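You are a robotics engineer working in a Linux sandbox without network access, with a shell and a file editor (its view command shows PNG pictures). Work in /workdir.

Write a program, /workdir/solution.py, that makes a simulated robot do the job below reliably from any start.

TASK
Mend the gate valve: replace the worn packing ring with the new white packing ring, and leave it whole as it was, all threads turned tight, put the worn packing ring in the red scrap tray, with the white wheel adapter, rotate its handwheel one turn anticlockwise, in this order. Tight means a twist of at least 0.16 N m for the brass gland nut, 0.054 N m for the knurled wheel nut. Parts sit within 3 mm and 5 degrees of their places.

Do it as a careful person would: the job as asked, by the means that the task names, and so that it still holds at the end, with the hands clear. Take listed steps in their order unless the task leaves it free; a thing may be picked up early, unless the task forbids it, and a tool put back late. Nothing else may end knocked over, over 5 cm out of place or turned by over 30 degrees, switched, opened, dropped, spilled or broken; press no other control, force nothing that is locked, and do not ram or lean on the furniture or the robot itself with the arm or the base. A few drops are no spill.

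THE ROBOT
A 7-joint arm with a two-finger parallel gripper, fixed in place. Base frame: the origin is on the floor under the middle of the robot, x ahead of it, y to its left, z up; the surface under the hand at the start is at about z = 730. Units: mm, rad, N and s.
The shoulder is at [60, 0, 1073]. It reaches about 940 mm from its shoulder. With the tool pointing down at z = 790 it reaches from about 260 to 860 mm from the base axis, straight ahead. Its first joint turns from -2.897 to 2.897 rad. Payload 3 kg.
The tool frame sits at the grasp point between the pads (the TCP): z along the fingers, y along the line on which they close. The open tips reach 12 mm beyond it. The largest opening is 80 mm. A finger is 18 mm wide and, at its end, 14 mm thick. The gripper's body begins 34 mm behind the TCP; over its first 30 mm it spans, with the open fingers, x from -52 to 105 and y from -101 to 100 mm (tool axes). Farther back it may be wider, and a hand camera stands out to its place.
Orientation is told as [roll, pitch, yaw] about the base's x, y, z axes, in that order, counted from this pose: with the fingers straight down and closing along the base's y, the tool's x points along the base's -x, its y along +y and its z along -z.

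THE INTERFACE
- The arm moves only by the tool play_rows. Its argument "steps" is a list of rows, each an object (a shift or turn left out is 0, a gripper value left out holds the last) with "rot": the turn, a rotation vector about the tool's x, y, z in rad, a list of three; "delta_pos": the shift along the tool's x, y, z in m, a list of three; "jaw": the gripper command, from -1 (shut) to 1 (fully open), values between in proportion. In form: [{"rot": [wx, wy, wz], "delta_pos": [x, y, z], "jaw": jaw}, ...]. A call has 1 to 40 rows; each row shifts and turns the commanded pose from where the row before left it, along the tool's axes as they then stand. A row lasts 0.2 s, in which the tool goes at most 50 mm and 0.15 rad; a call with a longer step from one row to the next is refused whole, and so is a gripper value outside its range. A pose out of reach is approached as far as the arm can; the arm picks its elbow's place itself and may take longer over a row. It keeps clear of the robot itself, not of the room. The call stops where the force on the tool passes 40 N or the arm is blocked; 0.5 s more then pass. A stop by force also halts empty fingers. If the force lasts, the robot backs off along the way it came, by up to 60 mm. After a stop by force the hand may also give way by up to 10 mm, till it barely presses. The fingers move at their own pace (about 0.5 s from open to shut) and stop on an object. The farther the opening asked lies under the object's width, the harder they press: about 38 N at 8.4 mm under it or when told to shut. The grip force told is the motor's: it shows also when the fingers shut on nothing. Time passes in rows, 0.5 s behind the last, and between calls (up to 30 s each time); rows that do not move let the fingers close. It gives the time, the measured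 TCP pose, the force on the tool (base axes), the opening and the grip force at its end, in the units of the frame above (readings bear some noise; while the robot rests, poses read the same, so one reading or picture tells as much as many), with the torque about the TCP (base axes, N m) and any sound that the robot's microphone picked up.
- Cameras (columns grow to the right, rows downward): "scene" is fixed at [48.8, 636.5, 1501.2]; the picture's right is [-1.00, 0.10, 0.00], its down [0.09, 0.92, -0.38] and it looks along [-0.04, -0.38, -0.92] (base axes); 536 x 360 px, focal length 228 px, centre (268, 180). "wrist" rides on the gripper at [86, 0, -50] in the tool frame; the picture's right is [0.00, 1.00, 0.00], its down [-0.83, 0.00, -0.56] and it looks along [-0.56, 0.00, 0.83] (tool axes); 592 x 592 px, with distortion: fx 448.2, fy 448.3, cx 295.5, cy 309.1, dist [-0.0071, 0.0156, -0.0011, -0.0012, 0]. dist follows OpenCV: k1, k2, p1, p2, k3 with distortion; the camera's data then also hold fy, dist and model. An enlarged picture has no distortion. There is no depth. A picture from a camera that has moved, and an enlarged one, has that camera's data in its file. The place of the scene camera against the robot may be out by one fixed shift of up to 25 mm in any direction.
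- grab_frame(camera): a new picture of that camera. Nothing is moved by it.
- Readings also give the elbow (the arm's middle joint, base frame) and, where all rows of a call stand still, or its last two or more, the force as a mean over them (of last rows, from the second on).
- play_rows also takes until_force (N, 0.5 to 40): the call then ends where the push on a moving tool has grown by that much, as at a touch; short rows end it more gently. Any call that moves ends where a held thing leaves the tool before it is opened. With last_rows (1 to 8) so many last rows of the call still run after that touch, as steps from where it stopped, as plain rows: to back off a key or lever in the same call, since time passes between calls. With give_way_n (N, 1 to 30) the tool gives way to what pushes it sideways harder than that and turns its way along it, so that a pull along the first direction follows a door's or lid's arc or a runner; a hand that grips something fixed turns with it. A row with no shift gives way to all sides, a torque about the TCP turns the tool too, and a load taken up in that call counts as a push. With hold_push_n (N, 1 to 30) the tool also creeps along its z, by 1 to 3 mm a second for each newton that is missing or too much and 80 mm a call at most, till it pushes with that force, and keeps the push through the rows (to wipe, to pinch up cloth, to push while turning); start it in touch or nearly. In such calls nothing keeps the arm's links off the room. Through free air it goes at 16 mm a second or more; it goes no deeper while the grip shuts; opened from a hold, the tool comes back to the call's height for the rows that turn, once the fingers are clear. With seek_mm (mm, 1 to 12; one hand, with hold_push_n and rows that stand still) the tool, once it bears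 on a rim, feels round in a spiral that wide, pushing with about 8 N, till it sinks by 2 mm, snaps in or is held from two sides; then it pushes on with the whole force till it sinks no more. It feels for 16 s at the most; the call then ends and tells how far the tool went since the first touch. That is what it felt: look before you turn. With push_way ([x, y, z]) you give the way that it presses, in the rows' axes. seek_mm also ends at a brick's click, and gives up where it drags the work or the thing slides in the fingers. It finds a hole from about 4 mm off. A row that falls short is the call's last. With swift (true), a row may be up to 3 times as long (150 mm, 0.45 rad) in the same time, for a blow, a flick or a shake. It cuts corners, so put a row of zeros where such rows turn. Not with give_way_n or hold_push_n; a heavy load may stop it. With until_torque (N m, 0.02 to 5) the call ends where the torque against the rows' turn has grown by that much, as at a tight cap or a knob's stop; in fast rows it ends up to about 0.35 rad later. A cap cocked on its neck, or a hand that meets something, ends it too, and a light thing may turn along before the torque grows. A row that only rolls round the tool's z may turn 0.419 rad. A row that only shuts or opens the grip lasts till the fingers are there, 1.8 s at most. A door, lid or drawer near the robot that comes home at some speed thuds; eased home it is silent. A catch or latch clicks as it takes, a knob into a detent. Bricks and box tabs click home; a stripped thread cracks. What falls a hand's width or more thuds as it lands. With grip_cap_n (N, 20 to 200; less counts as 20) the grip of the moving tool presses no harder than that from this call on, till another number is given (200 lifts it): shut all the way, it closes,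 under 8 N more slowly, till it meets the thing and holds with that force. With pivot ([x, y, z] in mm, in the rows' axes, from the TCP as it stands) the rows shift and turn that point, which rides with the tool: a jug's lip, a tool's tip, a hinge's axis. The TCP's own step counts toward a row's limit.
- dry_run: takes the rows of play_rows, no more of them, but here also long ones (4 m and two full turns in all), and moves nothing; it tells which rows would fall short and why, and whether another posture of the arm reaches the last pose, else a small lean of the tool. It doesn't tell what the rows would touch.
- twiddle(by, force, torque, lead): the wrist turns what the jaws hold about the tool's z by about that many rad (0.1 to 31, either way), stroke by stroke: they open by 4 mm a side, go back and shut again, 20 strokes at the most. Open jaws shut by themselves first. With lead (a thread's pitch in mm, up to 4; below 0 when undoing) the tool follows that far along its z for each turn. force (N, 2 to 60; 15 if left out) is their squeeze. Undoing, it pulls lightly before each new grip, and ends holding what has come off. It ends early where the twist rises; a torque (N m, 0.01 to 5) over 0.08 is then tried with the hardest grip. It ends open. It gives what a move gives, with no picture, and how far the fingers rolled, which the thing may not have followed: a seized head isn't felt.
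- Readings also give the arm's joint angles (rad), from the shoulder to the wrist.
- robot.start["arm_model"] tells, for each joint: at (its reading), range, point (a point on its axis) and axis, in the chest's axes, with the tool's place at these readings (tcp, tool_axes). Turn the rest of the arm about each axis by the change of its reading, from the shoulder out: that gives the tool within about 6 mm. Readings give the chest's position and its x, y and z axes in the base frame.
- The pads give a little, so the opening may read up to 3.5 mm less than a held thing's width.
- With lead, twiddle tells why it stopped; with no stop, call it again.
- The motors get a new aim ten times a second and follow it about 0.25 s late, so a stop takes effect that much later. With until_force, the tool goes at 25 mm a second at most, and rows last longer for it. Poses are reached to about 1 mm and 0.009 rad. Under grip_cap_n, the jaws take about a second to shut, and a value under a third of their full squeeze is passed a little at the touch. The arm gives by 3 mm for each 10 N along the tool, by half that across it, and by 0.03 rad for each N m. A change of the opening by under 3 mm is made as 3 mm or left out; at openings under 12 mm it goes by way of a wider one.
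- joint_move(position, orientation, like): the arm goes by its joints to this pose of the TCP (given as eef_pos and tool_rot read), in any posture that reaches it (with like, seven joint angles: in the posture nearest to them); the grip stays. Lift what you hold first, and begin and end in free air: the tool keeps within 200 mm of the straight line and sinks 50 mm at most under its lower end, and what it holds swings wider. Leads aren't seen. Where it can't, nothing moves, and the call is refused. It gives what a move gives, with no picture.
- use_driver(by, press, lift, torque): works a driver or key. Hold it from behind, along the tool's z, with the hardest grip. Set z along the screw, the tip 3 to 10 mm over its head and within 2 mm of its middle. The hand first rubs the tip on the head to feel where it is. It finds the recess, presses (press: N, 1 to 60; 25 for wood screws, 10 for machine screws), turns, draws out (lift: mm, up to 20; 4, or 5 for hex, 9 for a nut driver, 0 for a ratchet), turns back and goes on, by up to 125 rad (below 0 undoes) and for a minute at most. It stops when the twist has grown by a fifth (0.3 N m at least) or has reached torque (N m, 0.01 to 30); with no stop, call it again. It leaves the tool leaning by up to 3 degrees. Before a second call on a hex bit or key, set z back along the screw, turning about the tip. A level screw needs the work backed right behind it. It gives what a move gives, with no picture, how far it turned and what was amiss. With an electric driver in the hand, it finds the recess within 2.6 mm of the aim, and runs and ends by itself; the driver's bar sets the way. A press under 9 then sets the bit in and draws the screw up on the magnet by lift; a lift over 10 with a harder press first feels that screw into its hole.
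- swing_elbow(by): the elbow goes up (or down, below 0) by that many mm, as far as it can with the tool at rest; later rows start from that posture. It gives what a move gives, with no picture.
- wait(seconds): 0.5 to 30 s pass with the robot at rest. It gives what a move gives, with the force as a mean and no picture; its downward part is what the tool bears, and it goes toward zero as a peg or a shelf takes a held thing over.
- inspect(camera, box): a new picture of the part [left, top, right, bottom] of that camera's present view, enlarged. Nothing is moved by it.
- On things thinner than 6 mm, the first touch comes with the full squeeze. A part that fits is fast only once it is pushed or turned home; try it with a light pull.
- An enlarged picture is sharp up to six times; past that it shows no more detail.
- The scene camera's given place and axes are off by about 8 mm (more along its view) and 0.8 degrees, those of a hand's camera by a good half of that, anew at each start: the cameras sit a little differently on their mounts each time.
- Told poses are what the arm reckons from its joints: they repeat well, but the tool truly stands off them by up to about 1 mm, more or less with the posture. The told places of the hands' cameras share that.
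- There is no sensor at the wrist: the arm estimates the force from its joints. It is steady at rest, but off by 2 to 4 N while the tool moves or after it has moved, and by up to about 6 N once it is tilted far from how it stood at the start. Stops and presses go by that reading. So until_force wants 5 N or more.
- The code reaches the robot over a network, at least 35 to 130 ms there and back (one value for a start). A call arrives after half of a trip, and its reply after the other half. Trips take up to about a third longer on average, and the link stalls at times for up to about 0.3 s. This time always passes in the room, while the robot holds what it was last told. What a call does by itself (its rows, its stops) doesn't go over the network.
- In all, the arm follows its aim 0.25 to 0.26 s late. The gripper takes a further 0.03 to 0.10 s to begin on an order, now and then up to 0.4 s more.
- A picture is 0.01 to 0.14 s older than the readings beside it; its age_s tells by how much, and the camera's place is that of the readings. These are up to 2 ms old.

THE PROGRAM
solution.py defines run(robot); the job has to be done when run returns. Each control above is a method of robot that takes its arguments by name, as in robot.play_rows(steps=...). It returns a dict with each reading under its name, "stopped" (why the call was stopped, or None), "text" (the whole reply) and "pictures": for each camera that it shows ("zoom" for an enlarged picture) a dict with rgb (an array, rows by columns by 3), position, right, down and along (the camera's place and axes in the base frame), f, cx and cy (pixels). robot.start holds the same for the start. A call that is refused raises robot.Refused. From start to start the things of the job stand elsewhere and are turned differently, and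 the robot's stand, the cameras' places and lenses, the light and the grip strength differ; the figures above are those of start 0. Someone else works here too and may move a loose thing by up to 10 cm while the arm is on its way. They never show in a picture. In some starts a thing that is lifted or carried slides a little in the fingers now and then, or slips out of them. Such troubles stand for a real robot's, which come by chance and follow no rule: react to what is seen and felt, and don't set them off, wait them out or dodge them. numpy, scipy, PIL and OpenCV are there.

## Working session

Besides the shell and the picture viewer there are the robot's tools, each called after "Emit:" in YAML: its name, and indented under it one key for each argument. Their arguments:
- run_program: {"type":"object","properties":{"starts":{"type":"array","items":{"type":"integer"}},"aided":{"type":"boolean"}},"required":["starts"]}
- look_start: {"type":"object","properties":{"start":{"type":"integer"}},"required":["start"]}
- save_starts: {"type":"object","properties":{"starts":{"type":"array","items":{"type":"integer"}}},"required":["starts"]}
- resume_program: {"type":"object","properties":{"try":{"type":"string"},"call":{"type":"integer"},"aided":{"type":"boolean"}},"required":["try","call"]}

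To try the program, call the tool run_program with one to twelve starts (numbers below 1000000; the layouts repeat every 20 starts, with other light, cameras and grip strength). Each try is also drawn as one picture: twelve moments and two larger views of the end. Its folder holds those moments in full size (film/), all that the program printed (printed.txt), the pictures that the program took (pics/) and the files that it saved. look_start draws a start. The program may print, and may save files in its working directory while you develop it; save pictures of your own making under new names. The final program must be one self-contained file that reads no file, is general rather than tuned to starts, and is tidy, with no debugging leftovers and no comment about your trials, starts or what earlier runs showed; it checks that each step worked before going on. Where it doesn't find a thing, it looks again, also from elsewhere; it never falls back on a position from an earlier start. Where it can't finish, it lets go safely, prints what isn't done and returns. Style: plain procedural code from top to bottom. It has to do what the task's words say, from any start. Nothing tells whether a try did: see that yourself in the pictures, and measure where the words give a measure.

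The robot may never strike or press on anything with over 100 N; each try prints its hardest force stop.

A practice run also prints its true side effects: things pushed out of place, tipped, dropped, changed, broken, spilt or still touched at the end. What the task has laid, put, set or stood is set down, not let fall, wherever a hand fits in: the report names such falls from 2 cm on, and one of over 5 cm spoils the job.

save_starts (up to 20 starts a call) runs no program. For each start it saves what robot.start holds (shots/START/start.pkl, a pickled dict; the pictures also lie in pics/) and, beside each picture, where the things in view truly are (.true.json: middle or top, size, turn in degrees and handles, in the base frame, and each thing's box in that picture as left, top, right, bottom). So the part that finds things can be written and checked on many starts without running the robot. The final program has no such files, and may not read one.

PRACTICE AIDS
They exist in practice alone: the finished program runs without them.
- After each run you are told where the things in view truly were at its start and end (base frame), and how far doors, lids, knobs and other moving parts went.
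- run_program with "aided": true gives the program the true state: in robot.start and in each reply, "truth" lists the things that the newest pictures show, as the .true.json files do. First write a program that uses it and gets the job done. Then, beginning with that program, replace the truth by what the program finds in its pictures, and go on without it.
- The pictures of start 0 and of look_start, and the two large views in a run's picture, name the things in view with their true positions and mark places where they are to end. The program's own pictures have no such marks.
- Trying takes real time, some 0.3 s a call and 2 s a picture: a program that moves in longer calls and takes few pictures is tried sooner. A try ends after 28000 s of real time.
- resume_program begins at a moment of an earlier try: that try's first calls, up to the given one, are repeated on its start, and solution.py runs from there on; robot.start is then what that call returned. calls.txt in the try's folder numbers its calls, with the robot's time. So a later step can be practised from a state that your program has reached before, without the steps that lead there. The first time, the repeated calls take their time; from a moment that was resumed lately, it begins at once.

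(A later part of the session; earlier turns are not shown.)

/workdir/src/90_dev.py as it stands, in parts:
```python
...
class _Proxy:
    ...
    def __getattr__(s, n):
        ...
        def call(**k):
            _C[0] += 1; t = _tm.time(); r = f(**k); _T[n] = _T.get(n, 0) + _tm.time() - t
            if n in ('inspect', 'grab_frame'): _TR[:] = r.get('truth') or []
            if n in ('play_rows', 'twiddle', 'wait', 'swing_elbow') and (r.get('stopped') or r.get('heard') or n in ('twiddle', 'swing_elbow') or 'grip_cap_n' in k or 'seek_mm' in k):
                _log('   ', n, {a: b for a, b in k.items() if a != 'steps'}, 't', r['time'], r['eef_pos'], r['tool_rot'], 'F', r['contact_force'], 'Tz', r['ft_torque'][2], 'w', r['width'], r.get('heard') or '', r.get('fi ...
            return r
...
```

```bash
cd /workdir && cut -c1-330 runs/019_start3/log.txt | sed -n '/STEP take the wheel nut/,$p' | grep -v "^\[[0-9]*\] \(park\|set_down\|lift_off\|fetch\)" | sed 's/rpy/r/; s/play_rows//; s/stopped in row/row/; s/the force on the tool changed by as much as.*/F/' | cut -c1-300
```

```text
[37] STEP take the wheel nut off t 42.4 [ 0.2 -0.5  0.5  2.6  0.2  1.   0.5]
[39] match nut  score 0.76 [445.35 -19.54 873.43] d [ 0.41 -0.04 -1.94] r [0. 0. 0.] span [1.5 4.5 0. ] 0.2s ('TRUE', [445.0, -20.0], [859.0, 873.0], -90.0, 0)
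[52]     twiddle {'by': -21.0, 'force': 20, 'lead': -1.0} t 118.8 [445.0, -19.4, 879.4] [0.0, 0.007, -3.014] F [0.7, 0.0, 0.0] Tz 0.07 w 27.7  -15.882 6 [ 0.2 -0.1 -0.2  2.8 -0.   0.4 -3.3] stop:  
[53]     twiddle {'by': -21.0, 'force': 20, 'lead': -1.0} t 147.8 [444.5, -19.6, 884.6] [-0.002, 0.01, -3.019] F [0.1, -0.4, -1.3] Tz 0.04 w 16.8  -6.283 3 [ 0.2 -0.1 -0.2  2.8 -0.1  0.5 -3.3] stop: it has come off its thread and is still held 
[54]      {'grip_cap_n': 200} t 148.7 [444.5, -19.6, 884.5] [-0.002, 0.01, -3.019] F [-0.1, -0.4, -1.5] Tz 0.05 w 16.5     stop:  
[56] match nut HELD score 0.94 [444.67 -19.53 891.72] d [-0.48 -0.03  0.48] r [   0.1    0.9 -173. ] span [3.   3.   0.12] 0.2s ('TRUE', [445.0, -20.0], [877.0, 891.0], 79.0, 1)
[65] match nut HELD score 0.86 [585.46 180.88 776.58] d [-0.    0.11 -0.04] r [ 0.2  0.5 47.3] span [3.   3.   0.12] 0.2s ('TRUE', [586.0, 180.0], [762.0, 776.0], -61.0, 1)
[72]      {'until_force': 6} t 169.4 [584.7, 180.0, 748.5] [0.0, 0.007, 0.825] F [0.1, -0.2, -1.4] Tz 0.15 w 16.5     stop: row 8: the force on the tool changed by as much a 
[76] STEP take the handwheel off t 175.1 [ 0.3  0.3  0.   2.2 -0.   0.7 -0.5]
[78] match wheel  score 0.72 [444.97 -19.48 859.75] d [ 0.02  0.03 -0.12] r [ 0.  0. 90.] span [1.5 3.  0. ] 0.3s ('TRUE', [445.0, -20.0], [850.0, 861.0], -90.0, 0) ('STEM', 0.1)
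[91]      {'grip_cap_n': 200} t 190.6 [444.8, -19.4, 864.5] [0.004, 0.0, -0.515] F [0.2, 0.2, 1.1] Tz 0.06 w 48.7     stop:  
[92]      {} t 192.6 [445.2, -19.6, 891.3] [0.004, 0.0, -0.515] F [0.8, -0.2, -1.4] Tz -0.04 w 48.7 pop    stop:  
[93] match wheel HELD score 0.78 [445.01 -19.54 886.76] d [-0.34  0.13  0.19] r [-0.2  0.1 90.6] span [3.   3.   0.12] 0.3s ('TRUE', [445.0, -20.0], [877.0, 887.0], -90.0, 0) ('STEM', 0.4)
[102] match wheel HELD score 0.81 [ 400.15 -319.76  772.36] d [-0.02  0.16  0.1 ] r [ 0.3  0.1 48.5] span [3.   3.   0.12] 0.3s ('TRUE', [400.0, -321.0], [762.0, 773.0], -132.0, 0) ('STEM', 0.0) ('STEM', 0.0) ('STEM', 0.0) ('STEM', -0.0)
[109]      {'until_force': 6} t 211.7 [400.2, -319.8, 744.7] [0.0, 0.005, -1.25] F [0.2, 0.1, 0.9] Tz 0.03 w 48.7     stop: row 10: the force on the tool changed by as much  
[113] STEP take the gland nut off t 217.1 [-0.3  0.1 -0.5  2.5  0.   0.6  0.5]
[115] match gland  score 0.86 [444.74 -19.19 838.17] d [-0.21  0.31 -1.7 ] r [ 0.   0.  -0.5] span [1.5 5.  0. ] 0.3s ('TRUE', [445.0, -20.0], [811.0, 837.0], -90.0, 0)
[128]     twiddle {'by': -21.0, 'force': 30, 'lead': -1.5} t 295.8 [444.9, -19.4, 844.8] [-0.005, 0.012, 3.131] F [-1.1, -0.8, -0.2] Tz 0.03 w 37.8  -15.708 6 [-0.1  0.   0.1  2.8  0.   0.3 -3.2] stop:  
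[129]     twiddle {'by': -21.0, 'force': 30, 'lead': -1.5} t 326.2 [444.9, -19.8, 850.8] [-0.009, 0.01, 3.131] F [-0.4, 0.0, 0.1] Tz -0.01 w 23.8  -6.283 3 [-0.1  0.   0.1  2.8  0.   0.3 -3.2] stop: it has come off its thread and is still held 
[130]      {'grip_cap_n': 200} t 327.1 [444.9, -19.8, 850.6] [-0.009, 0.01, 3.131] F [-0.4, 0.0, 0.0] Tz -0.01 w 23.5     stop:  
[132] match gland HELD score 0.91 [444.27 -19.45 904.26] d [ 0.32 -0.24  0.62] r [ -0.7   1.5 179. ] span [3.   3.   0.12] 0.4s ('TRUE', [444.0, -20.0], [877.0, 904.0], 89.0, 2)
[134]     swing_elbow {'by': 300} t 336.4 [359.4, 255.4, 943.2] [-0.009, 0.01, 0.702] F [0.3, -0.3, 0.7] Tz 0.05 w 23.5    [-0.  -0.3  0.8  2.7  0.3  0.7 -0.2] stop:  
[138] match gland HELD score 0.88 [359.76 255.53 788.65] d [ 0.01  0.02 -0.01] r [-0.5  1.7 40.6] span [3.   3.   0.12] 0.4s ('TRUE', [360.0, 255.0], [761.0, 788.0], -50.0, 2)
[141]      {'until_force': 6} t 344.6 [360.0, 255.4, 760.8] [-0.009, 0.01, 0.703] F [-0.5, 1.0, 2.3] Tz 0.1 w 23.5     stop: row 8: the force on the tool changed by as much a 
[145] STEP take the gland ring off t 350.0 [-0.1 -0.2  0.9  2.7  0.3  0.6 -0.2]
[147] match collar  score 0.82 [444.75 -19.81 833.53] d [-0.2  -0.31 -0.34] r [0. 0. 0.] span [1.5 3.  0. ] 0.3s ('TRUE', [445.0, -20.0], [826.0, 833.0], -90.0, 0)
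[160]      {'grip_cap_n': 20} t 365.5 [445.1, -19.5, 840.4] [-0.002, -0.003, -0.054] F [-1.3, 0.0, -0.1] Tz 0.03 w 14.6     stop:  
[162] match collar HELD score 0.78 [444.57 -19.41 884.22] d [0.03 0.32 0.56] r [-0.  0. -0.] span [3.   3.   0.12] 0.3s ('TRUE', [445.0, -20.0], [876.0, 883.0], -90.0, 0)
[167]     swing_elbow {'by': 300} t 376.6 [584.8, 255.6, 775.4] [0.002, 0.0, 0.452] F [0.2, 0.2, 0.6] Tz 0.15 w 14.6    [ 0.2  0.6  0.2  2.1 -0.3  0.5  0.2] stop:  
[172] match collar HELD score 0.81 [585.23 255.75 769.9 ] d [-0.02  0.01 -0.02] r [ 0.2  0.3 29. ] span [3.   3.   0.12] 0.3s ('TRUE', [586.0, 255.0], [762.0, 769.0], -61.0, 0)
[179]      {'until_force': 6} t 388.5 [585.1, 255.3, 744.6] [0.002, 0.0, 0.454] F [-0.9, 0.2, 0.1] Tz 0.25 w 14.6     stop: row 8: the force on the tool changed by as much a 
[183] STEP take the worn packing ring off t 394.2 [ 0.1  0.4  0.3  2.1 -0.2  0.7  0.1]
[185] match worn  score 0.77 [444.79 -19.47 826.84] d [-0.15  0.04 -0.03] r [0. 0. 0.] span [1.5 3.  0. ] 0.4s ('TRUE', [445.0, -20.0], [818.0, 826.0], -90.0, 0)
[198]      {'grip_cap_n': 20} t 411.2 [444.4, -19.2, 834.1] [-0.004, 0.6, -0.052] F [-1.4, 1.6, 0.8] Tz 0.21 w 14.6     stop:  
[200] match worn HELD score 0.74 [445.04 -19.4  885.29] d [0.49 0.28 0.29] r [ 0.2 -0.4 -0. ] span [3.   3.   0.12] 0.3s ('TRUE', [445.0, -20.0], [877.0, 885.0], -90.0, 0)
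[209] match worn HELD score 0.74 [ 554.65 -299.36  770.49] d [-0.05  0.01 -0.1 ] r [  0.1  -0.7 -57. ] span [3.   3.   0.12] 0.3s ('TRUE', [554.0, -300.0], [762.0, 770.0], -115.0, 0)
[216]      {'until_force': 6} t 433.5 [555.2, -298.6, 746.3] [0.0, 0.597, -1.044] F [-0.8, -0.4, 1.4] Tz 0.18 w 14.3     stop: row 10: the force on the tool changed by as much  
[220] STEP put the new packing ring on t 439.2 [-0.5  0.6 -0.2  1.6  0.3  1.5  0.3]
[223] match new  score 0.90 [464.74 250.67 752.88] d [ 0.22 -0.08 -0.37] r [0. 0. 0.] span [8. 4. 0.] 0.3s ('TRUE', [465.0, 250.0], [744.0, 752.0], -90.0, 0)
[225] match new  score 0.92 [464.39 250.57 752.79] d [-0.35 -0.1  -0.09] r [0. 0. 0.] span [3. 3. 0.] 0.3s ('TRUE', [465.0, 250.0], [744.0, 752.0], -90.0, 0)
[236]      {'grip_cap_n': 20} t 457.7 [465.3, 251.3, 758.7] [0.0, 0.002, 0.553] F [-0.3, -0.5, 0.2] Tz -0.03 w 14.0     stop:  
[238] thread_on -0.605658327983005 7
[238] OFFSET
[245] match new HELD score 0.74 [446.39 -17.77 882.09] d [ 0.36  0.12 -0.3 ] r [ -0.   -0.  -34.5] span [3.   3.   0.12] 0.4s ('TRUE', [447.0, -18.0], [873.0, 881.0], -105.0, 0)
[251]      {'until_force': 8} t 476.0 [446.2, -19.6, 857.4] [-0.002, 0.004, -0.051] F [-2.5, -2.6, 1.4] Tz 0.05 w 13.7     stop: row 18: the force on the tool changed by as much  
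[253]      {'hold_push_n': 7, 'seek_mm': 2.5} t 482.7 [446.1, -19.4, 836.0] [0.007, -0.007, -0.049] F [-0.6, 0.5, 3.3] Tz 0.15 w 13.7     stop: row 3: it sank and bears again, or is held from two sides; the commanded pose is now the measured one e tool's z of: [2.094, -3.665]
the tool went since the first touch: [-0.1, -0.1, -20.7]
chest position: [0.1, -0.0, 1072.9]
chest axes: [[1.0, 0.0, 0.0], [0.0, 1.0, 0.0], [0.0, 0.0, 1.0]]
row 3: it sank and bears again, or is held from two sides; the commanded pose is now the measured one
[259] match new  score 0.88 [445.35 -19.6  826.48] d [ 0.4  -0.09 -0.39] r [  0.    0.  -34.5] span [1.5 3.  0. ] 0.3s ('TRUE', [445.0, -20.0], [818.0, 826.0], -113.0, 0)
[259] STEP put the gland ring on t 488.4 [-0.1 -0.2  0.1  2.8  0.   0.5 -0. ]
[262] match collar  score 0.91 [585.14 255.4  738.01] d [0.21 0.14 0.14] r [ 0.   0.  29.1] span [8. 4. 0.] 0.3s ('TRUE', [585.0, 255.0], [730.0, 737.0], -61.0, 0)
[264] match collar  score 0.88 [585.16 255.25 738.33] d [-0.03 -0.16  0.46] r [ 0.   0.  29.1] span [3. 3. 0.] 0.3s ('TRUE', [585.0, 255.0], [730.0, 737.0], -61.0, 0)
[275]      {'grip_cap_n': 20} t 506.0 [585.5, 255.0, 744.1] [-0.002, 0.004, 0.452] F [-0.4, -0.8, -0.1] Tz -0.02 w 14.6     stop:  
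[277] thread_on 0.004696720552390787 7
[277] OFFSET
[280] match collar HELD score 0.72 [445.54 -18.59 882.22] d [-0.51 -0.35  0.24] r [0.1 0.1 0.3] span [3.   3.   0.12] 0.3s ('TRUE', [446.0, -19.0], [874.0, 881.0], -68.0, 0)
[286]      {'until_force': 8} t 520.1 [447.0, -19.0, 871.3] [-0.002, 0.003, -0.051] F [0.2, -0.3, 1.1] Tz 0.15 w 13.7     stop: row 11: the force on the tool changed by as much  
[288]      {'hold_push_n': 7, 'seek_mm': 2.5} t 527.1 [445.2, -19.4, 839.8] [0.0, 0.0, -0.051] F [-0.6, -0.6, 0.8] Tz 0.15 w 13.7     stop: row 3: it sank and bears again, or is held from two sides; the commanded pose is now the measured one s z of: [2.094, -3.665]
the tool went since the first touch: [-1.9, 0.1, -30.5]
chest position: [-0.0, -0.0, 1072.9]
chest axes: [[1.0, 0.0, 0.0001], [0.0, 1.0, 0.0], [-0.0001, 0.0, 1.0]]
row 3: it sank and bears again, or is held from two sides; the commanded pose is now the measured one
[294] match collar  score 0.80 [445.   -19.51 833.8 ] d [ 0.05 -0.01 -0.07] r [0.  0.  0.3] span [1.5 3.  0. ] 0.3s ('TRUE', [445.0, -20.0], [826.0, 833.0], -69.0, 0)
[294] STEP put the gland nut on t 532.7 [-0.1 -0.2  0.   2.8  0.   0.5 -0. ]
[297] match gland  score 0.91 [359.61 254.58 756.96] d [-0.15 -0.56  0.09] r [ 0.   0.  40.5] span [8. 4. 0.] 0.8s ('TRUE', [360.0, 254.0], [730.0, 756.0], -50.0, 0)
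[299] match gland  score 0.86 [359.28 254.59 757.62] d [-0.36 -0.01  0.75] r [ 0.   0.  40.4] span [3. 3. 0.] 0.4s ('TRUE', [360.0, 254.0], [730.0, 756.0], -50.0, 0)
[310]      {'grip_cap_n': 200} t 551.4 [359.9, 254.6, 760.1] [-0.002, 0.0, 0.709] F [-0.4, -0.6, 0.2] Tz 0.05 w 23.5     stop:  
[312] thread_on -0.05263594564535656 7
[312] OFFSET
[319] match gland HELD score 0.85 [445.   -18.07 901.04] d [-0.67 -0.33  0.47] r [-0.   0.  -3.4] span [3.   3.   0.12] 0.4s ('TRUE', [445.0, -19.0], [874.0, 900.0], -93.0, 0)
[325]      {'until_force': 8} t 570.8 [447.0, -18.1, 866.2] [-0.002, 0.0, -0.047] F [0.5, -0.2, 0.6] Tz 0.17 w 23.5     stop: row 21: the force on the tool changed by as much  
[327]      {'hold_push_n': 7, 'seek_mm': 2.5} t 575.9 [445.2, -18.1, 857.4] [-0.002, -0.004, -0.047] F [-1.4, 0.7, 1.3] Tz 0.1 w 23.5     stop: row 3: it sank and bears again, or is held from two sides; the commanded pose is now the measured one the tool's z of: [1.92, -3.665]
the tool went since the first touch: [-1.6, -0.1, -8.5]
chest position: [0.1, -0.0, 1072.9]
chest axes: [[1.0, 0.0, 0.0], [0.0, 1.0, 0.0], [0.0, 0.0, 1.0]]
row 3: it sank and bears again, or is held from two sides; the commanded pose is now the measured one
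[329]      {'hold_push_n': 7, 'seek_mm': 2.5} t 581.5 [444.9, -19.3, 845.2] [-0.002, -0.005, -0.047] F [1.2, 0.0, 0.9] Tz 0.06 w 23.5     stop: row 3: it sank and bears again, or is held from two sides; the commanded pose is now the measured one e tool's z of: [2.094, -3.665]
the tool went since the first touch: [-0.5, -1.2, -12.3]
chest position: [0.1, -0.0, 1072.9]
chest axes: [[1.0, 0.0, 0.0], [0.0, 1.0, 0.0], [0.0, 0.0, 1.0]]
row 3: it sank and bears again, or is held from two sides; the commanded pose is now the measured one
[335] match gland  score 0.81 [444.03 -19.39 843.59] d [-0.92  0.12  3.72] r [ 0.   0.  -2.9] span [1.5 5.  0. ] 0.4s ('TRUE', [445.0, -20.0], [815.0, 841.0], -93.0, 0)
[335] tighten gland nut
[348]     twiddle {'by': 21.0, 'force': 30, 'lead': 1.5, 'torque': 0.25} t 660.9 [445.0, -19.4, 839.6] [-0.009, -0.012, -1.796] F [-0.1, 0.9, -0.6] Tz 0.04 w 37.5  17.453 7 [ 0.   0.  -0.1  2.8 -0.   0.3  1.8] stop:  
[353] match gland  score 0.86 [444.51 -19.24 838.67] d [-0.44  0.26 -1.2 ] r [ 0.   0.  15.1] span [1.5 5.  0. ] 0.4s ('TRUE', [445.0, -20.0], [811.0, 837.0], -15.0, 0)
[362]     twiddle {'by': 21.0, 'force': 30, 'lead': 1.5, 'torque': 0.25} t 690.8 [445.1, -19.5, 840.1] [0.0, 0.002, -1.379] F [0.4, 0.0, 1.5] Tz 0.17 w 37.8  1.431 3 [ 0.3  0.1 -0.4  2.8  0.1  0.3  1.3] stop: the twist at the wrist rose to the torque asked for 
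[367] match gland  score 0.90 [444.34 -19.41 838.39] d [-0.61  0.09 -1.48] r [ 0.   0.  41.1] span [1.5 5.  0. ] 0.4s ('TRUE', [445.0, -20.0], [811.0, 837.0], -110.0, 0)
[367] STEP put the handwheel on t 696.9 [ 0.4 -0.2 -0.5  2.8 -0.2  0.5  0.1]
[370] match wheel  score 0.90 [ 400.96 -320.86  736.69] d [ 0.91 -1.41 -3.18] r [ 0.   0.  48.5] span [8. 4. 0.] 0.3s ('TRUE', [400.0, -320.0], [730.0, 740.0], -132.0, 0) ('STEM', 0.0)
[372]     swing_elbow {'by': 300} t 704.5 [400.6, -320.0, 772.1] [-0.005, 0.002, -1.252] F [0.9, 0.0, 0.8] Tz 0.04 w 68.6    [-0.4  0.4 -0.3  2.5  0.5  0.3  0.2] stop:  
[373] match wheel  score 0.86 [ 400.58 -319.53  739.51] d [-0.38  1.33  2.81] r [ 0.   0.  48.5] span [3. 3. 0.] 0.3s ('TRUE', [400.0, -320.0], [730.0, 740.0], -132.0, 0) ('STEM', 0.0) ('STEM', 0.0) ('STEM', -0.0)
[384]      {'grip_cap_n': 200} t 716.2 [400.3, -319.8, 743.5] [-0.003, 0.002, -1.253] F [0.1, 0.2, 1.3] Tz 0.18 w 48.7     stop:  
[386] thread_on 1.5710523228976572 20
[386] OFFSET
[392] match wheel HELD score 0.78 [446.15 -18.89 883.77] d [ 0.   -0.48  0.1 ] r [-0.7 -0.4 90.6] span [3.   3.   0.12] 0.3s ('TRUE', [447.0, -19.0], [874.0, 885.0], -90.0, 1) ('STEM', 0.4)
[398]      {'until_force': 8} t 731.6 [446.6, -18.8, 882.6] [0.005, 0.0, -0.532] F [0.8, -0.8, 0.4] Tz 0.04 w 48.7     stop: row 5: the force on the tool changed by as much a 
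[400]      {'hold_push_n': 20, 'seek_mm': 2.5} t 736.0 [445.2, -19.5, 863.0] [-0.005, 0.0, -0.532] F [0.1, -0.2, 1.4] Tz 0.06 w 48.7 snap    stop: row 3: it sank and bears again, or is held from two sides; the commanded pose is now the measured one 1, -4.014]
the tool went since the first touch: [-0.8, -0.5, -18.9]
chest position: [-0.0, -0.0, 1072.9]
chest axes: [[1.0, 0.0, 0.0001], [0.0, 1.0, 0.0], [-0.0001, 0.0, 1.0]]
heard: snap
row 3: it sank and bears again, or is held from two sides; the commanded pose is now the measured one
[406] match wheel  score 0.73 [445.1  -19.55 859.77] d [ 0.15 -0.05 -0.1 ] r [ 0.   0.  89.4] span [1.5 3.  0. ] 0.3s ('TRUE', [445.0, -20.0], [850.0, 861.0], -91.0, 0) ('STEM', 0.4)
[406] STEP put the wheel nut on t 742.1 [ 0.2 -0.2 -0.3  2.8 -0.1  0.5  0.1]
[409] match nut  score 0.90 [584.7  180.25 743.39] d [-0.07  0.16 -1.48] r [ 0.   0.  47.3] span [8. 4. 0.] 0.3s ('TRUE', [585.0, 179.0], [730.0, 744.0], -61.0, 0)
[411] match nut  score 0.80 [585.03 179.98 744.53] d [ 0.8   0.03 -0.34] r [ 0.   0.  47.3] span [3. 3. 0.] 0.2s ('TRUE', [585.0, 179.0], [730.0, 744.0], -61.0, 0)
[422]      {'grip_cap_n': 200} t 759.8 [583.9, 180.5, 747.8] [0.002, 0.002, 0.59] F [1.9, 0.8, -0.1] Tz 0.12 w 16.8     stop:  
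[424] thread_on 0.18195182978684743 7
[424] OFFSET
[431] match nut HELD score 0.83 [445.59 -16.54 888.1 ] d [0.15 1.04 0.13] r [ 0.1 -0.2 10.5] span [3.   3.   0.12] 0.3s ('TRUE', [445.0, -17.0], [874.0, 888.0], -115.0, 0)
[437] match nut HELD score 0.82 [445.82 -17.73 888.98] d [ 0.03  0.01 -0.02] r [ 0.1 -0.3 10.5] span [3.   3.   0.12] 0.2s ('TRUE', [446.0, -18.0], [875.0, 889.0], -115.0, 0)
[443]      {'until_force': 8} t 780.0 [445.8, -18.5, 886.6] [0.001, 0.001, -0.051] F [-0.2, -0.4, 1.7] Tz 0.07 w 16.5     stop: row 5: the force on the tool changed by as much a 
[445]      {'hold_push_n': 7, 'seek_mm': 2.5} t 784.6 [445.0, -19.2, 878.8] [0.001, 0.001, -0.051] F [0.6, -0.5, 1.3] Tz 0.13 w 16.5     stop: row 3: it sank and bears again, or is held from two sides; the commanded pose is now the measured one he tool's z of: [2.094, -3.665]
the tool went since the first touch: [-0.8, -0.7, -7.3]
chest position: [0.1, -0.0, 1072.9]
chest axes: [[1.0, 0.0, 0.0], [0.0, 1.0, 0.0], [0.0, 0.0, 1.0]]
row 3: it sank and bears again, or is held from two sides; the commanded pose is now the measured one
[451] match nut  score 0.76 [445.31 -19.55 876.15] d [ 0.36 -0.05  0.78] r [ 0.   0.  10.5] span [1.5 4.5 0. ] 0.3s ('TRUE', [445.0, -20.0], [862.0, 876.0], -113.0, 0)
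[451] tighten wheel nut
[457]     twiddle {'by': 21.0, 'force': 20, 'lead': 1.0, 'torque': 0.09} t 870.2 [445.2, -19.3, 879.4] [0.003, -0.009, 0.944] F [1.1, 0.6, 0.3] Tz 0.08 w 27.2  18.867 9 [ 0.1 -0.1 -0.1  2.8 -0.   0.4 -1. ] stop: the twist at the wrist rose to the torque asked for 
[462] match nut  score 0.78 [445.29 -19.66 873.54] d [ 0.34 -0.15 -1.83] r [ 0.   0.  10.5] span [1.5 4.5 0. ] 0.2s ('TRUE', [445.0, -20.0], [859.0, 873.0], -115.0, 0)
[462] STEP put the worn packing ring in the scrap tray t 875.8 [-0.  -0.2 -0.   2.8 -0.   0.5  0. ]
[464] match tray  score 0.92 [617.82  48.89 755.32] d [ 1.49 -0.15 -1.55] r [  0.    0.  130.2] span [12.  4.  0.] 0.3s ('TRUE', [617.0, 48.0], [730.0, 756.0], 130.0, 0)
[466] match worn  score 0.88 [ 555.78 -299.15  738.83] d [ 0.03  0.31 -0.04] r [  0.   0. -57.] span [8. 4. 0.] 0.3s ('TRUE', [555.0, -300.0], [730.0, 738.0], -116.0, 0)
[468] match worn  score 0.89 [ 555.76 -299.21  738.9 ] d [-0.02 -0.05  0.03] r [  0.   0. -57.] span [3. 3. 0.] 0.3s ('TRUE', [555.0, -300.0], [730.0, 738.0], -116.0, 0)
[478]      {'grip_cap_n': 20} t 894.3 [555.6, -299.3, 744.7] [-0.002, -0.003, 1.553] F [0.8, -0.4, -0.1] Tz 0.17 w 13.7     stop:  
[482] match tray HELD score 0.92 [617.84  48.72 755.34] d [ 0.51 -0.15 -1.54] r [  0.    0.  130.3] span [12.  4.  0.] 0.3s ('TRUE', [617.0, 48.0], [730.0, 756.0], 130.0, 0)
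[488] match worn HELD score 0.66 [617.88  49.87 774.63] d [0.28 0.2  0.06] r [  -0.2    0.1 -141. ] span [3.   3.   0.12] 0.3s ('TRUE', [618.0, 49.0], [766.0, 774.0], 161.0, 0)
[495]      {'until_force': 6} t 915.6 [616.5, 47.9, 749.0] [0.002, 0.0, 0.085] F [-0.5, 0.4, 1.7] Tz 0.13 w 13.7     stop: row 10: the force on the tool changed by as much  
[500] match worn  score 0.93 [617.26  48.21 742.9 ] d [0.38 0.24 0.03] r [   0.     0.  -141.1] span [8. 3. 0.] 0.3s ('TRUE', [617.0, 47.0], [734.0, 742.0], 161.0, 0)
[502] match tray  score 0.91 [617.65  48.85 755.29] d [ 0.29  0.17 -1.58] r [  0.    0.  130.3] span [12.  4.  0.] 0.2s ('TRUE', [617.0, 48.0], [730.0, 756.0], 130.0, 0)
[502] STEP turn the handwheel t 922.9 [ 0.   0.2  0.1  2.2 -0.   0.8  0. ]
[502] turn_missing
[504] match wheel  score 0.58 [445.73 -19.4  859.03] d [ 0.78  0.1  -0.84] r [ 0.   0.  89.6] span [1.5 3.  0. ] 0.3s ('TRUE', [445.0, -20.0], [850.0, 861.0], -91.0, 0) ('STEM', 0.0)
[504] missing deg 360.0
[507] match adapter  score 0.90 [ 583.34 -195.64  792.02] d [-0.06 -0.84  1.15] r [ 0.   0.  83.6] span [8. 4. 0.] 0.3s ('TRUE', [583.0, -197.0], [730.0, 790.0], -97.0, 0)
[509] match adapter  score 0.87 [ 583.17 -195.55  792.07] d [-0.09  0.65  1.19] r [ 0.   0.  83.7] span [3. 3. 0.] 0.3s ('TRUE', [583.0, -197.0], [730.0, 790.0], -97.0, 0)
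[517]      {'grip_cap_n': 200} t 939.9 [584.1, -196.3, 778.7] [0.0, 0.0, -1.681] F [1.4, 0.7, -0.3] Tz 0.04 w 13.7     stop:  
[519] thread_on 2.6115583781829863 8
[519] OFFSET
[524] match adapter HELD score 0.66 [446.05 -16.94 939.05] d [-0.26  1.36  1.07] r [  0.2  -0.2 150.2] span [3.   3.   0.12] 0.3s ('TRUE', [446.0, -18.0], [877.0, 938.0], -31.0, 0)
[530] match adapter HELD score 0.67 [446.06 -18.93 937.89] d [-0.01 -0.01  0.04] r [ -0.3  -0.1 149.7] span [3.   3.   0.12] 0.3s ('TRUE', [446.0, -19.0], [876.0, 936.0], -31.0, 0)
[536]      {'until_force': 8} t 960.2 [446.9, -18.8, 908.9] [0.0, 0.0, -0.539] F [0.6, -0.2, 0.1] Tz 0.09 w 13.7     stop: row 12: the force on the tool changed by as much  
[538]      {'hold_push_n': 8, 'seek_mm': 2.5} t 966.1 [445.1, -18.8, 896.0] [0.002, -0.002, -0.538] F [-1.7, 0.9, 1.1] Tz 0.03 w 13.7     stop: row 3: it sank and bears again, or is held from two sides; the commanded pose is now the measured one e tool's z of: [1.571, -4.189]
the tool went since the first touch: [-1.9, -0.1, -12.9]
chest position: [0.1, -0.0, 1072.9]
chest axes: [[1.0, 0.0, 0.0], [0.0, 1.0, 0.0], [0.0, 0.0, 1.0]]
row 3: it sank and bears again, or is held from two sides; the commanded pose is now the measured one
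[540] stroke 3.141592653589793
[555]      {'grip_cap_n': 200} t 994.2 [444.0, -18.9, 896.5] [0.002, -0.005, -0.344] F [0.4, -0.1, -0.2] Tz 0.18 w 13.7     stop:  
[555] stroke 3.1401773071902532
[570]      {'grip_cap_n': 200} t 1020.5 [444.6, -19.2, 895.7] [-0.003, 0.0, -0.348] F [0.1, -0.5, 1.0] Tz 0.01 w 13.7     stop:  
[570] stroke 0.00915930724126035
[573]      {} t 1024.9 [445.6, -18.7, 928.7] [-0.002, 0.0, -0.522] F [0.2, 0.0, 0.5] Tz 0.04 w 0.0     stop: row 9: the held thing left the tool; the commanded pose is now the measured one 
[574] PRINT Trouble with 'turn the handwheel': the wheel adapter slipped out of the fingers.
[574] recover
[578] match adapter  score 0.76 [445.04 -19.34 909.12] d [0.1  0.17 0.25] r [  0.    0.  151.6] span [1.5 3.  0. ] 0.3s ('TRUE', [445.0, -20.0], [848.0, 908.0], -30.0, 0)
[591]      {'grip_cap_n': 200} t 1042.4 [445.1, -20.6, 897.9] [-0.002, 0.002, -0.492] F [0.7, 0.6, 1.4] Tz 0.11 w 13.7     stop:  
[593] match adapter HELD score 0.70 [444.24 -19.13 936.59] d [-0.43 -0.91  0.09] r [  0.3  -0.1 152.2] span [3.   3.   0.12] 0.3s ('TRUE', [444.0, -20.0], [875.0, 935.0], -28.0, 0)
[593] put_back wheel adapter
[600] match adapter HELD score 0.71 [ 582.23 -196.58  823.1 ] d [-0.07 -0.01 -0.09] r [ 0.  -0.3 83.4] span [3.   3.   0.12] 0.3s ('TRUE', [582.0, -197.0], [761.0, 821.0], -97.0, 0)
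[607]      {'until_force': 6} t 1061.1 [583.5, -196.5, 780.4] [0.0, 0.002, -1.684] F [-1.0, -0.6, 2.1] Tz 0.11 w 13.7     stop: row 9: the force on the tool changed by as much a 
[612] match adapter  score 0.92 [ 583.18 -195.75  791.89] d [-0.35  0.09  1.01] r [ 0.   0.  83.7] span [8. 4. 0.] 0.3s ('TRUE', [583.0, -197.0], [730.0, 790.0], -97.0, 0)
[612] turn_missing
[614] match wheel  score 0.61 [445.57 -19.58 859.33] d [ 0.62 -0.08 -0.54] r [  0.    0.  149.4] span [1.5 3.  0. ] 0.3s ('TRUE', [445.0, -20.0], [850.0, 861.0], -91.0, 0) ('STEM', 360.0)
[614] missing deg 0.20250319335079095
[614] PRINT DONE sim 1069.9 calls 614 real 1509
[614] {'': 811, 'grab_frame': 16, 'inspect': 92, 'twiddle': 515, 'wait': 43, 'swing_elbow': 5}
```

View /workdir/runs/019_start3/film.png

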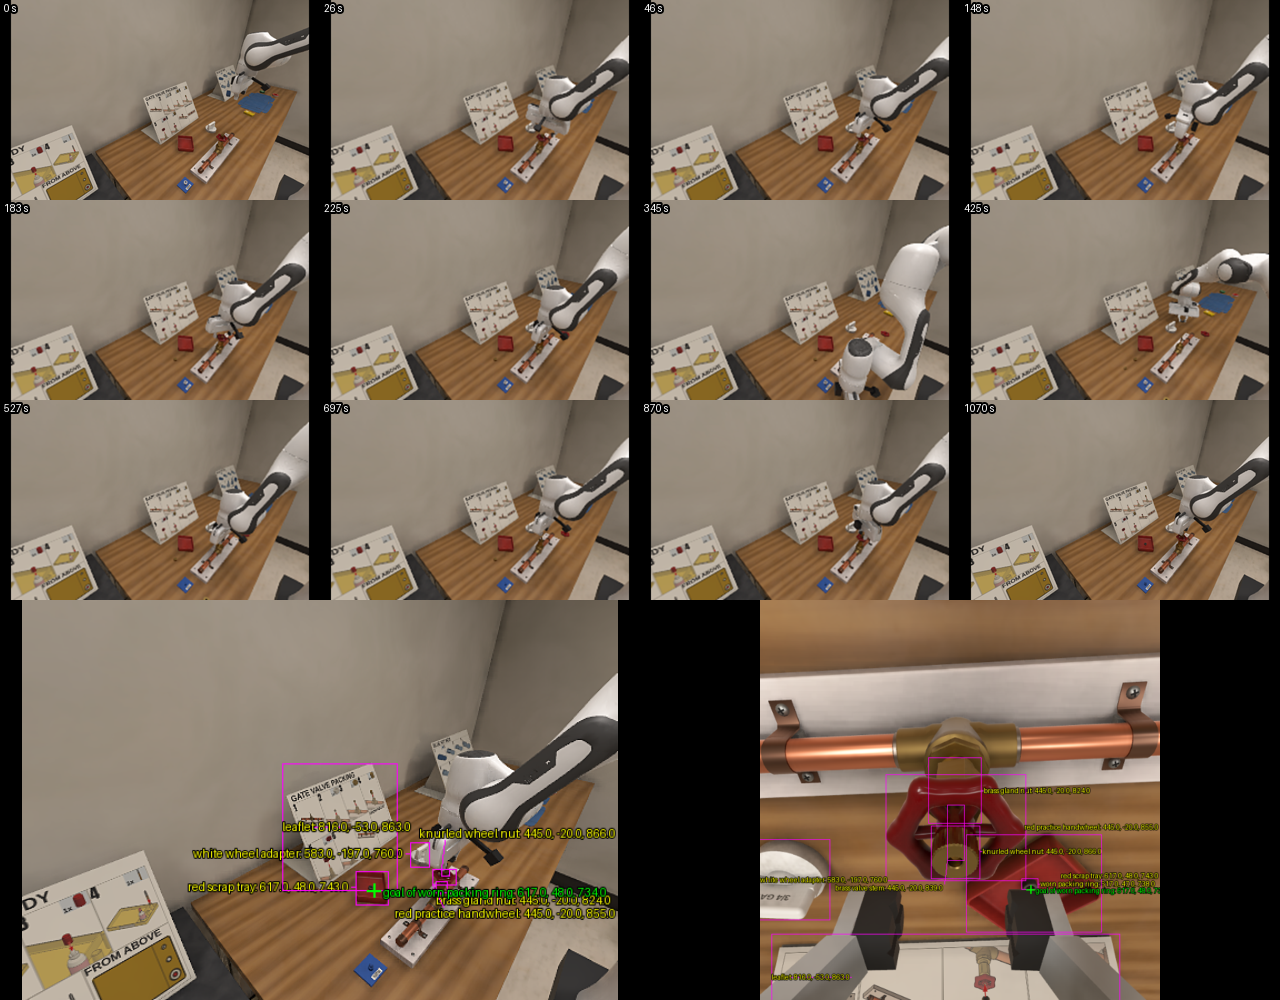

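```bash
cd /workdir && cat > tmp/lg.sh <<'EOF'
#!/bin/bash
# usage: lg.sh rundir from-pattern [to-pattern]
sed -n "/$2/,${3:+/}${3:-\$}${3:+/}p" /workdir/runs/$1*/log.txt | grep "^\[" | grep -v "^\[[0-9]*\] \(park\|set_down\|lift_off\|turn_missing\)" | sed "s/rpy/r/; s/play_rows//; s/stopped in row/row/; s/the force on the tool changed by as much.*/F/; s/or is held from two.*//; s/span \[[^]]*\] [0-9.]*s//; s/('STEM', 0.0)//g; s/('STEM', -0.0)//g; s/  */ /g; s/'//g" | cut -c1-${W:-260}
EOF
chmod +x tmp/lg.sh; tmp/lg.sh 019_start8 "STEP take the handw" "STEP take the gland nut";  tmp/lg.sh 019_start8 "STEP put the gland nut" | grep -v "match \(tray\|worn\)"
```

```text
[75] STEP take the handwheel off t 204.7 [ 0.3 -0.1 0.8 2.7 0.2 0.5 0.4]
[77] match wheel score 0.70 [364.06 406.51 857.77] d [ 0.05 0.11 -0.68] r [ 0. 0. 57.1] (TRUE, [364.0, 407.0], [850.0, 861.0], -3.0, 0) (STEM, 41.8)
[90] {grip_cap_n: 200} t 220.8 [363.9, 406.3, 862.7] [0.005, 0.002, 0.995] F [-0.9, -0.1, 0.6] Tz -0.08 w 49.0 stop: 
[91] {} t 222.8 [364.5, 405.9, 890.4] [0.004, 0.0, 0.995] F [-1.6, 0.4, -0.8] Tz -0.03 w 49.0 pop stop: 
[92] match wheel HELD score 0.79 [364.36 405.52 886.4 ] d [-0.23 -0.5 0.8 ] r [ 0.1 -0.1 -2.9] (TRUE, [365.0, 406.0], [878.0, 888.0], -3.0, 0) (STEM, 42.2)
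[101] match wheel HELD score 0.84 [618.33 361.78 770.44] d [-0.1 -0.03 0.05] r [ 0. -0.1 -27. ] (TRUE, [619.0, 362.0], [762.0, 773.0], -27.0, 0)
[107] {until_force: 6} t 240.8 [619.3, 361.1, 742.6] [0.002, 0.0, 0.572] F [-1.5, 0.6, 1.5] Tz 0.13 w 49.0 stop: row 10: F
[111] STEP take the gland nut off t 246.5 [ 0.2 0.6 0.5 1.7 -0.3 0.9 0.2]
[303] STEP put the gland nut on t 557.8 [ 0.6 0.2 0.4 2.4 -0.1 0.6 0.1]
[303] fetch gland nut
[306] match gland score 0.92 [118.41 506.55 756.96] d [-0.45 -0.24 1.51] r [ 0. 0. 83.1] (TRUE, [119.0, 507.0], [730.0, 756.0], 173.0, 0)
[308] swing_elbow {by: 300} t 565.0 [119.2, 507.9, 778.4] [0.002, -0.002, 1.452] F [-0.3, 0.1, -1.2] Tz -0.08 w 43.7 [ 1.2 0.5 0.2 2.3 -0.3 0.4 0.2] stop: 
[309] match gland score 0.88 [118.64 506.34 756.11] d [ 0.12 -0.85 0.66] r [ 0. 0. 82.6] (TRUE, [119.0, 507.0], [730.0, 756.0], 173.0, 0)
[320] {grip_cap_n: 200} t 575.7 [118.9, 507.7, 756.9] [0.0, -0.002, 1.443] F [-1.2, -0.8, 0.3] Tz 0.02 w 23.6 stop: 
[322] thread_on 0.9308119045991968 7
[329] match gland HELD score 0.90 [364.19 406.12 899.96] d [ 0.12 -0.1 0.31] r [ 0. 0.5 53.6] (TRUE, [364.0, 407.0], [874.0, 901.0], 143.0, 0)
[336] {until_force: 7} t 598.5 [364.5, 406.6, 842.0] [0.002, 0.0, 0.925] F [-0.3, -0.3, -0.1] Tz 0.17 w 23.6 stop: row 6: F
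[342] match gland score 0.82 [363.15 405.57 842.5 ] d [-0.86 -0.83 4.05] r [ 0. 0. 53.6] (TRUE, [364.0, 407.0], [815.0, 841.0], 143.0, 0)
[342] tighten gland nut
[347] twiddle {by: 21.0, force: 30, lead: 1.5, torque: 0.25} t 674.0 [364.1, 405.2, 839.4] [-0.007, -0.011, -1.517] F [-0.9, 0.6, -0.6] Tz -0.07 w 37.6 18.151 7 [ 1.7 0.4 -0.7 2.3 0.5 0.6 2.1] stop: 
[352] match gland score 0.89 [363.69 405.78 837.35] d [-0.32 -0.62 -1.1 ] r [ 0. 0. 31.] (TRUE, [364.0, 407.0], [811.0, 837.0], -179.0, 0)
[364] twiddle {by: 21.0, force: 30, lead: 1.5, torque: 0.25} t 707.2 [363.7, 406.1, 839.0] [0.004, -0.007, 0.614] F [-0.3, -0.1, -1.1] Tz -0.15 w 37.4 0.716 2 [ 1.5 0.4 -0.6 2.4 0.4 0.5 0. ] stop: the twist at the wrist rose to the torque asked for 
[369] match gland score 0.90 [363.41 405.78 836.99] d [-0.6 -0.62 -1.46] r [ 0. 0. 34.6] (TRUE, [364.0, 407.0], [811.0, 837.0], 125.0, 0)
[369] STEP put the handwheel on t 711.7 [ 1.6 0.2 -0.6 2.4 0.2 0.6 -0.1]
[369] fetch handwheel
[371] swing_elbow {by: 300} t 715.5 [618.5, 359.9, 901.3] [-0.002, 0.0, 0.574] F [-0.2, -0.8, -0.6] Tz -0.03 w 43.6 [ 0.7 0.6 -0.2 1.7 0.1 0.9 -0.1] stop: 
[373] match wheel score 0.91 [620.33 362.33 734.67] d [ 1.4 1.55 -3.78] r [ 0. 0. -27.4] (TRUE, [620.0, 361.0], [730.0, 740.0], -27.0, 0)
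[375] match wheel score 0.87 [619.26 361.17 738.11] d [-1.07 -1.15 3.44] r [ 0. 0. -27.7] (TRUE, [620.0, 361.0], [730.0, 740.0], -27.0, 0)
[386] {grip_cap_n: 200} t 730.9 [619.1, 361.8, 742.1] [0.0, -0.002, 0.557] F [-0.5, -0.5, 0.0] Tz 0.01 w 49.0 stop: 
[388] thread_on -0.05076876383965396 20
[395] match wheel HELD score 0.80 [362.87 407.07 882.19] d [-0.14 0.65 0.14] r [-0.2 -0.1 -3.3] (TRUE, [363.0, 407.0], [874.0, 885.0], -3.0, 0) (STEM, 42.2)
[401] {until_force: 20} t 751.0 [364.2, 406.7, 863.2] [0.0, 0.0, 1.003] F [-1.1, -1.0, 1.0] Tz 0.04 w 49.0 stop: row 13: F
[407] match wheel score 0.78 [364.54 406.54 859.29] d [0.53 0.14 0.84] r [ 0. 0. -2.9] (TRUE, [364.0, 407.0], [851.0, 862.0], -3.0, 0) (STEM, 42.2)
[407] STEP put the wheel nut on t 756.5 [ 0.9 0.2 -0. 2.4 0. 0.6 0. ]
[407] fetch wheel nut
[410] match nut score 0.81 [234.1 381.78 741.31] d [-0.16 0.56 -2.14] r [ 0. 0. 37.2] (TRUE, [234.0, 381.0], [730.0, 744.0], 167.0, 0)
[412] match nut score 0.80 [234.32 381.43 742.75] d [ 0.83 0.31 -0.7 ] r [ 0. 0. 37.2] (TRUE, [234.0, 381.0], [730.0, 744.0], 167.0, 0)
[420] {grip_cap_n: 200} t 769.9 [233.8, 381.1, 746.3] [0.0, -0.002, 0.878] F [-0.3, 0.6, 0.3] Tz 0.09 w 16.9 stop: 
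[422] thread_on 0.6972106909908894 7
[427] match nut HELD score 0.88 [364.02 406.92 887.25] d [ 0.21 0.33 -0.1 ] r [ 0.4 -0.1 39.8] (TRUE, [364.0, 407.0], [874.0, 888.0], 170.0, 0)
[434] {until_force: 7} t 785.3 [363.7, 405.9, 877.9] [0.004, 0.0, 0.923] F [-0.4, -0.1, -0.2] Tz 0.13 w 16.7 stop: row 6: F
[440] match nut score 0.82 [364.29 406.58 874.5 ] d [0.28 0.18 0.55] r [ 0. 0. 39.8] (TRUE, [364.0, 407.0], [862.0, 876.0], 167.0, 0)
[440] tighten wheel nut
[449] twiddle {by: 21.0, force: 20, lead: 1.0, torque: 0.09} t 854.5 [363.9, 406.5, 876.5] [-0.01, 0.007, 2.246] F [-0.7, -0.3, -0.8] Tz -0.09 w 27.4 11.868 7 [ 0.5 0.2 0.5 2.4 -0.2 0.6 -1.2] stop: the twist at the wrist rose to the torque asked for 
[454] match nut score 0.85 [364.35 406.72 873.01] d [ 0.34 0.32 -0.94] r [ 0. 0. 39.8] (TRUE, [364.0, 407.0], [860.0, 874.0], 178.0, 0)
[454] STEP put the worn packing ring in the scrap tray t 860.4 [ 0.6 0.2 0.4 2.4 -0.1 0.6 0.1]
[456] fetch worn packing ring
[467] {grip_cap_n: 20} t 877.9 [574.7, 197.4, 743.4] [-0.002, 0.0, 1.937] F [-1.0, -0.2, -1.5] Tz -0.15 w 14.6 stop: 
[484] {until_force: 6} t 900.2 [392.9, 605.4, 747.5] [0.0, 0.002, 1.07] F [0.6, -0.4, 0.0] Tz 0.01 w 14.6 stop: row 10: F
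[491] STEP turn the handwheel t 907.7 [ 0.7 0.6 0.4 1.6 -0.2 1. 0.1]
[493] match wheel score 0.66 [364.94 407.35 857.85] d [ 0.93 0.96 -0.6 ] r [ 0. 0. -10.7] (TRUE, [364.0, 407.0], [851.0, 862.0], -10.0, 0) (STEM, 41.4)
[493] missing deg 360.0
[493] fetch wheel adapter
[495] swing_elbow {by: 300} t 916.0 [513.9, 502.5, 900.5] [-0.003, 0.004, -2.869] F [0.3, -0.2, -1.2] Tz -0.01 w 24.7 [ 0.6 0.6 0.3 1.7 -0.2 0.9 -2.5] stop: 
[497] match adapter score 0.87 [534.15 507.83 790.05] d [0.71 0.32 0.6 ] r [ 0. 0. 17.2] (TRUE, [534.0, 508.0], [730.0, 790.0], 17.0, 0)
[499] match adapter score 0.87 [534.01 507.89 790.08] d [0.1 0.11 0.63] r [ 0. 0. 17.3] (TRUE, [534.0, 508.0], [730.0, 790.0], 17.0, 0)
[510] {grip_cap_n: 200} t 930.3 [514.0, 502.2, 777.4] [0.0, 0.0, -2.84] F [1.4, -0.9, -0.8] Tz -0.11 w 13.7 stop: 
[512] thread_on 2.9551488243165545 8
[518] match adapter HELD score 0.83 [363.38 405.68 937.33] d [-0.49 -0.46 0.84] r [ -0. 0.2 169.2] (TRUE, [364.0, 406.0], [877.0, 937.0], 169.0, 0)
[526] stroke 3.141592653589793
[541] {grip_cap_n: 200} t 979.7 [384.1, 406.9, 895.1] [0.0, -0.002, 0.005] F [-0.3, -0.5, -0.4] Tz -0.05 w 13.7 stop: 
[541] stroke 3.140989999923333
[556] {grip_cap_n: 200} t 1005.8 [384.6, 406.7, 894.6] [0.002, -0.003, 0.007] F [-0.1, 0.3, -1.4] Tz -0.1 w 13.7 stop: 
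[556] stroke -0.0032253073262458187
[559] put_back wheel adapter
[562] swing_elbow {by: 300} t 1018.8 [513.8, 500.9, 807.0] [-0.003, 0.001, -2.843] F [0.0, -0.3, -2.0] Tz -0.19 w 13.7 [ 0.6 0.8 0.2 1.7 -0.3 0.7 -2.5] stop: 
[567] match adapter HELD score 0.79 [533.81 507.83 821.52] d [-0.23 -0.65 0.04] r [ 0.5 -0.3 16.7] (TRUE, [534.0, 508.0], [761.0, 822.0], 17.0, 0)
[574] {until_force: 6} t 1031.1 [514.0, 502.2, 776.2] [-0.004, 0.0, -2.834] F [-0.4, -1.2, 0.9] Tz 0.04 w 13.7 stop: row 10: F
[579] match adapter score 0.88 [533.98 508.26 790.27] d [0.3 0.06 0.82] r [ 0. 0. 17.4] (TRUE, [534.0, 508.0], [730.0, 790.0], 17.0, 0)
[581] match wheel score 0.69 [364.16 406.35 859.08] d [ 0.15 -0.05 0.63] r [ 0. 0. 49.8] (TRUE, [364.0, 407.0], [851.0, 862.0], -10.0, 0) (STEM, 387.9)
[581] missing deg -0.45008472912378866
[581] PRINT DONE sim 1041.5 calls 581 real 1452
[581] {: 767, grab_frame: 19, inspect: 95, twiddle: 510, swing_elbow: 12, wait: 22}
```

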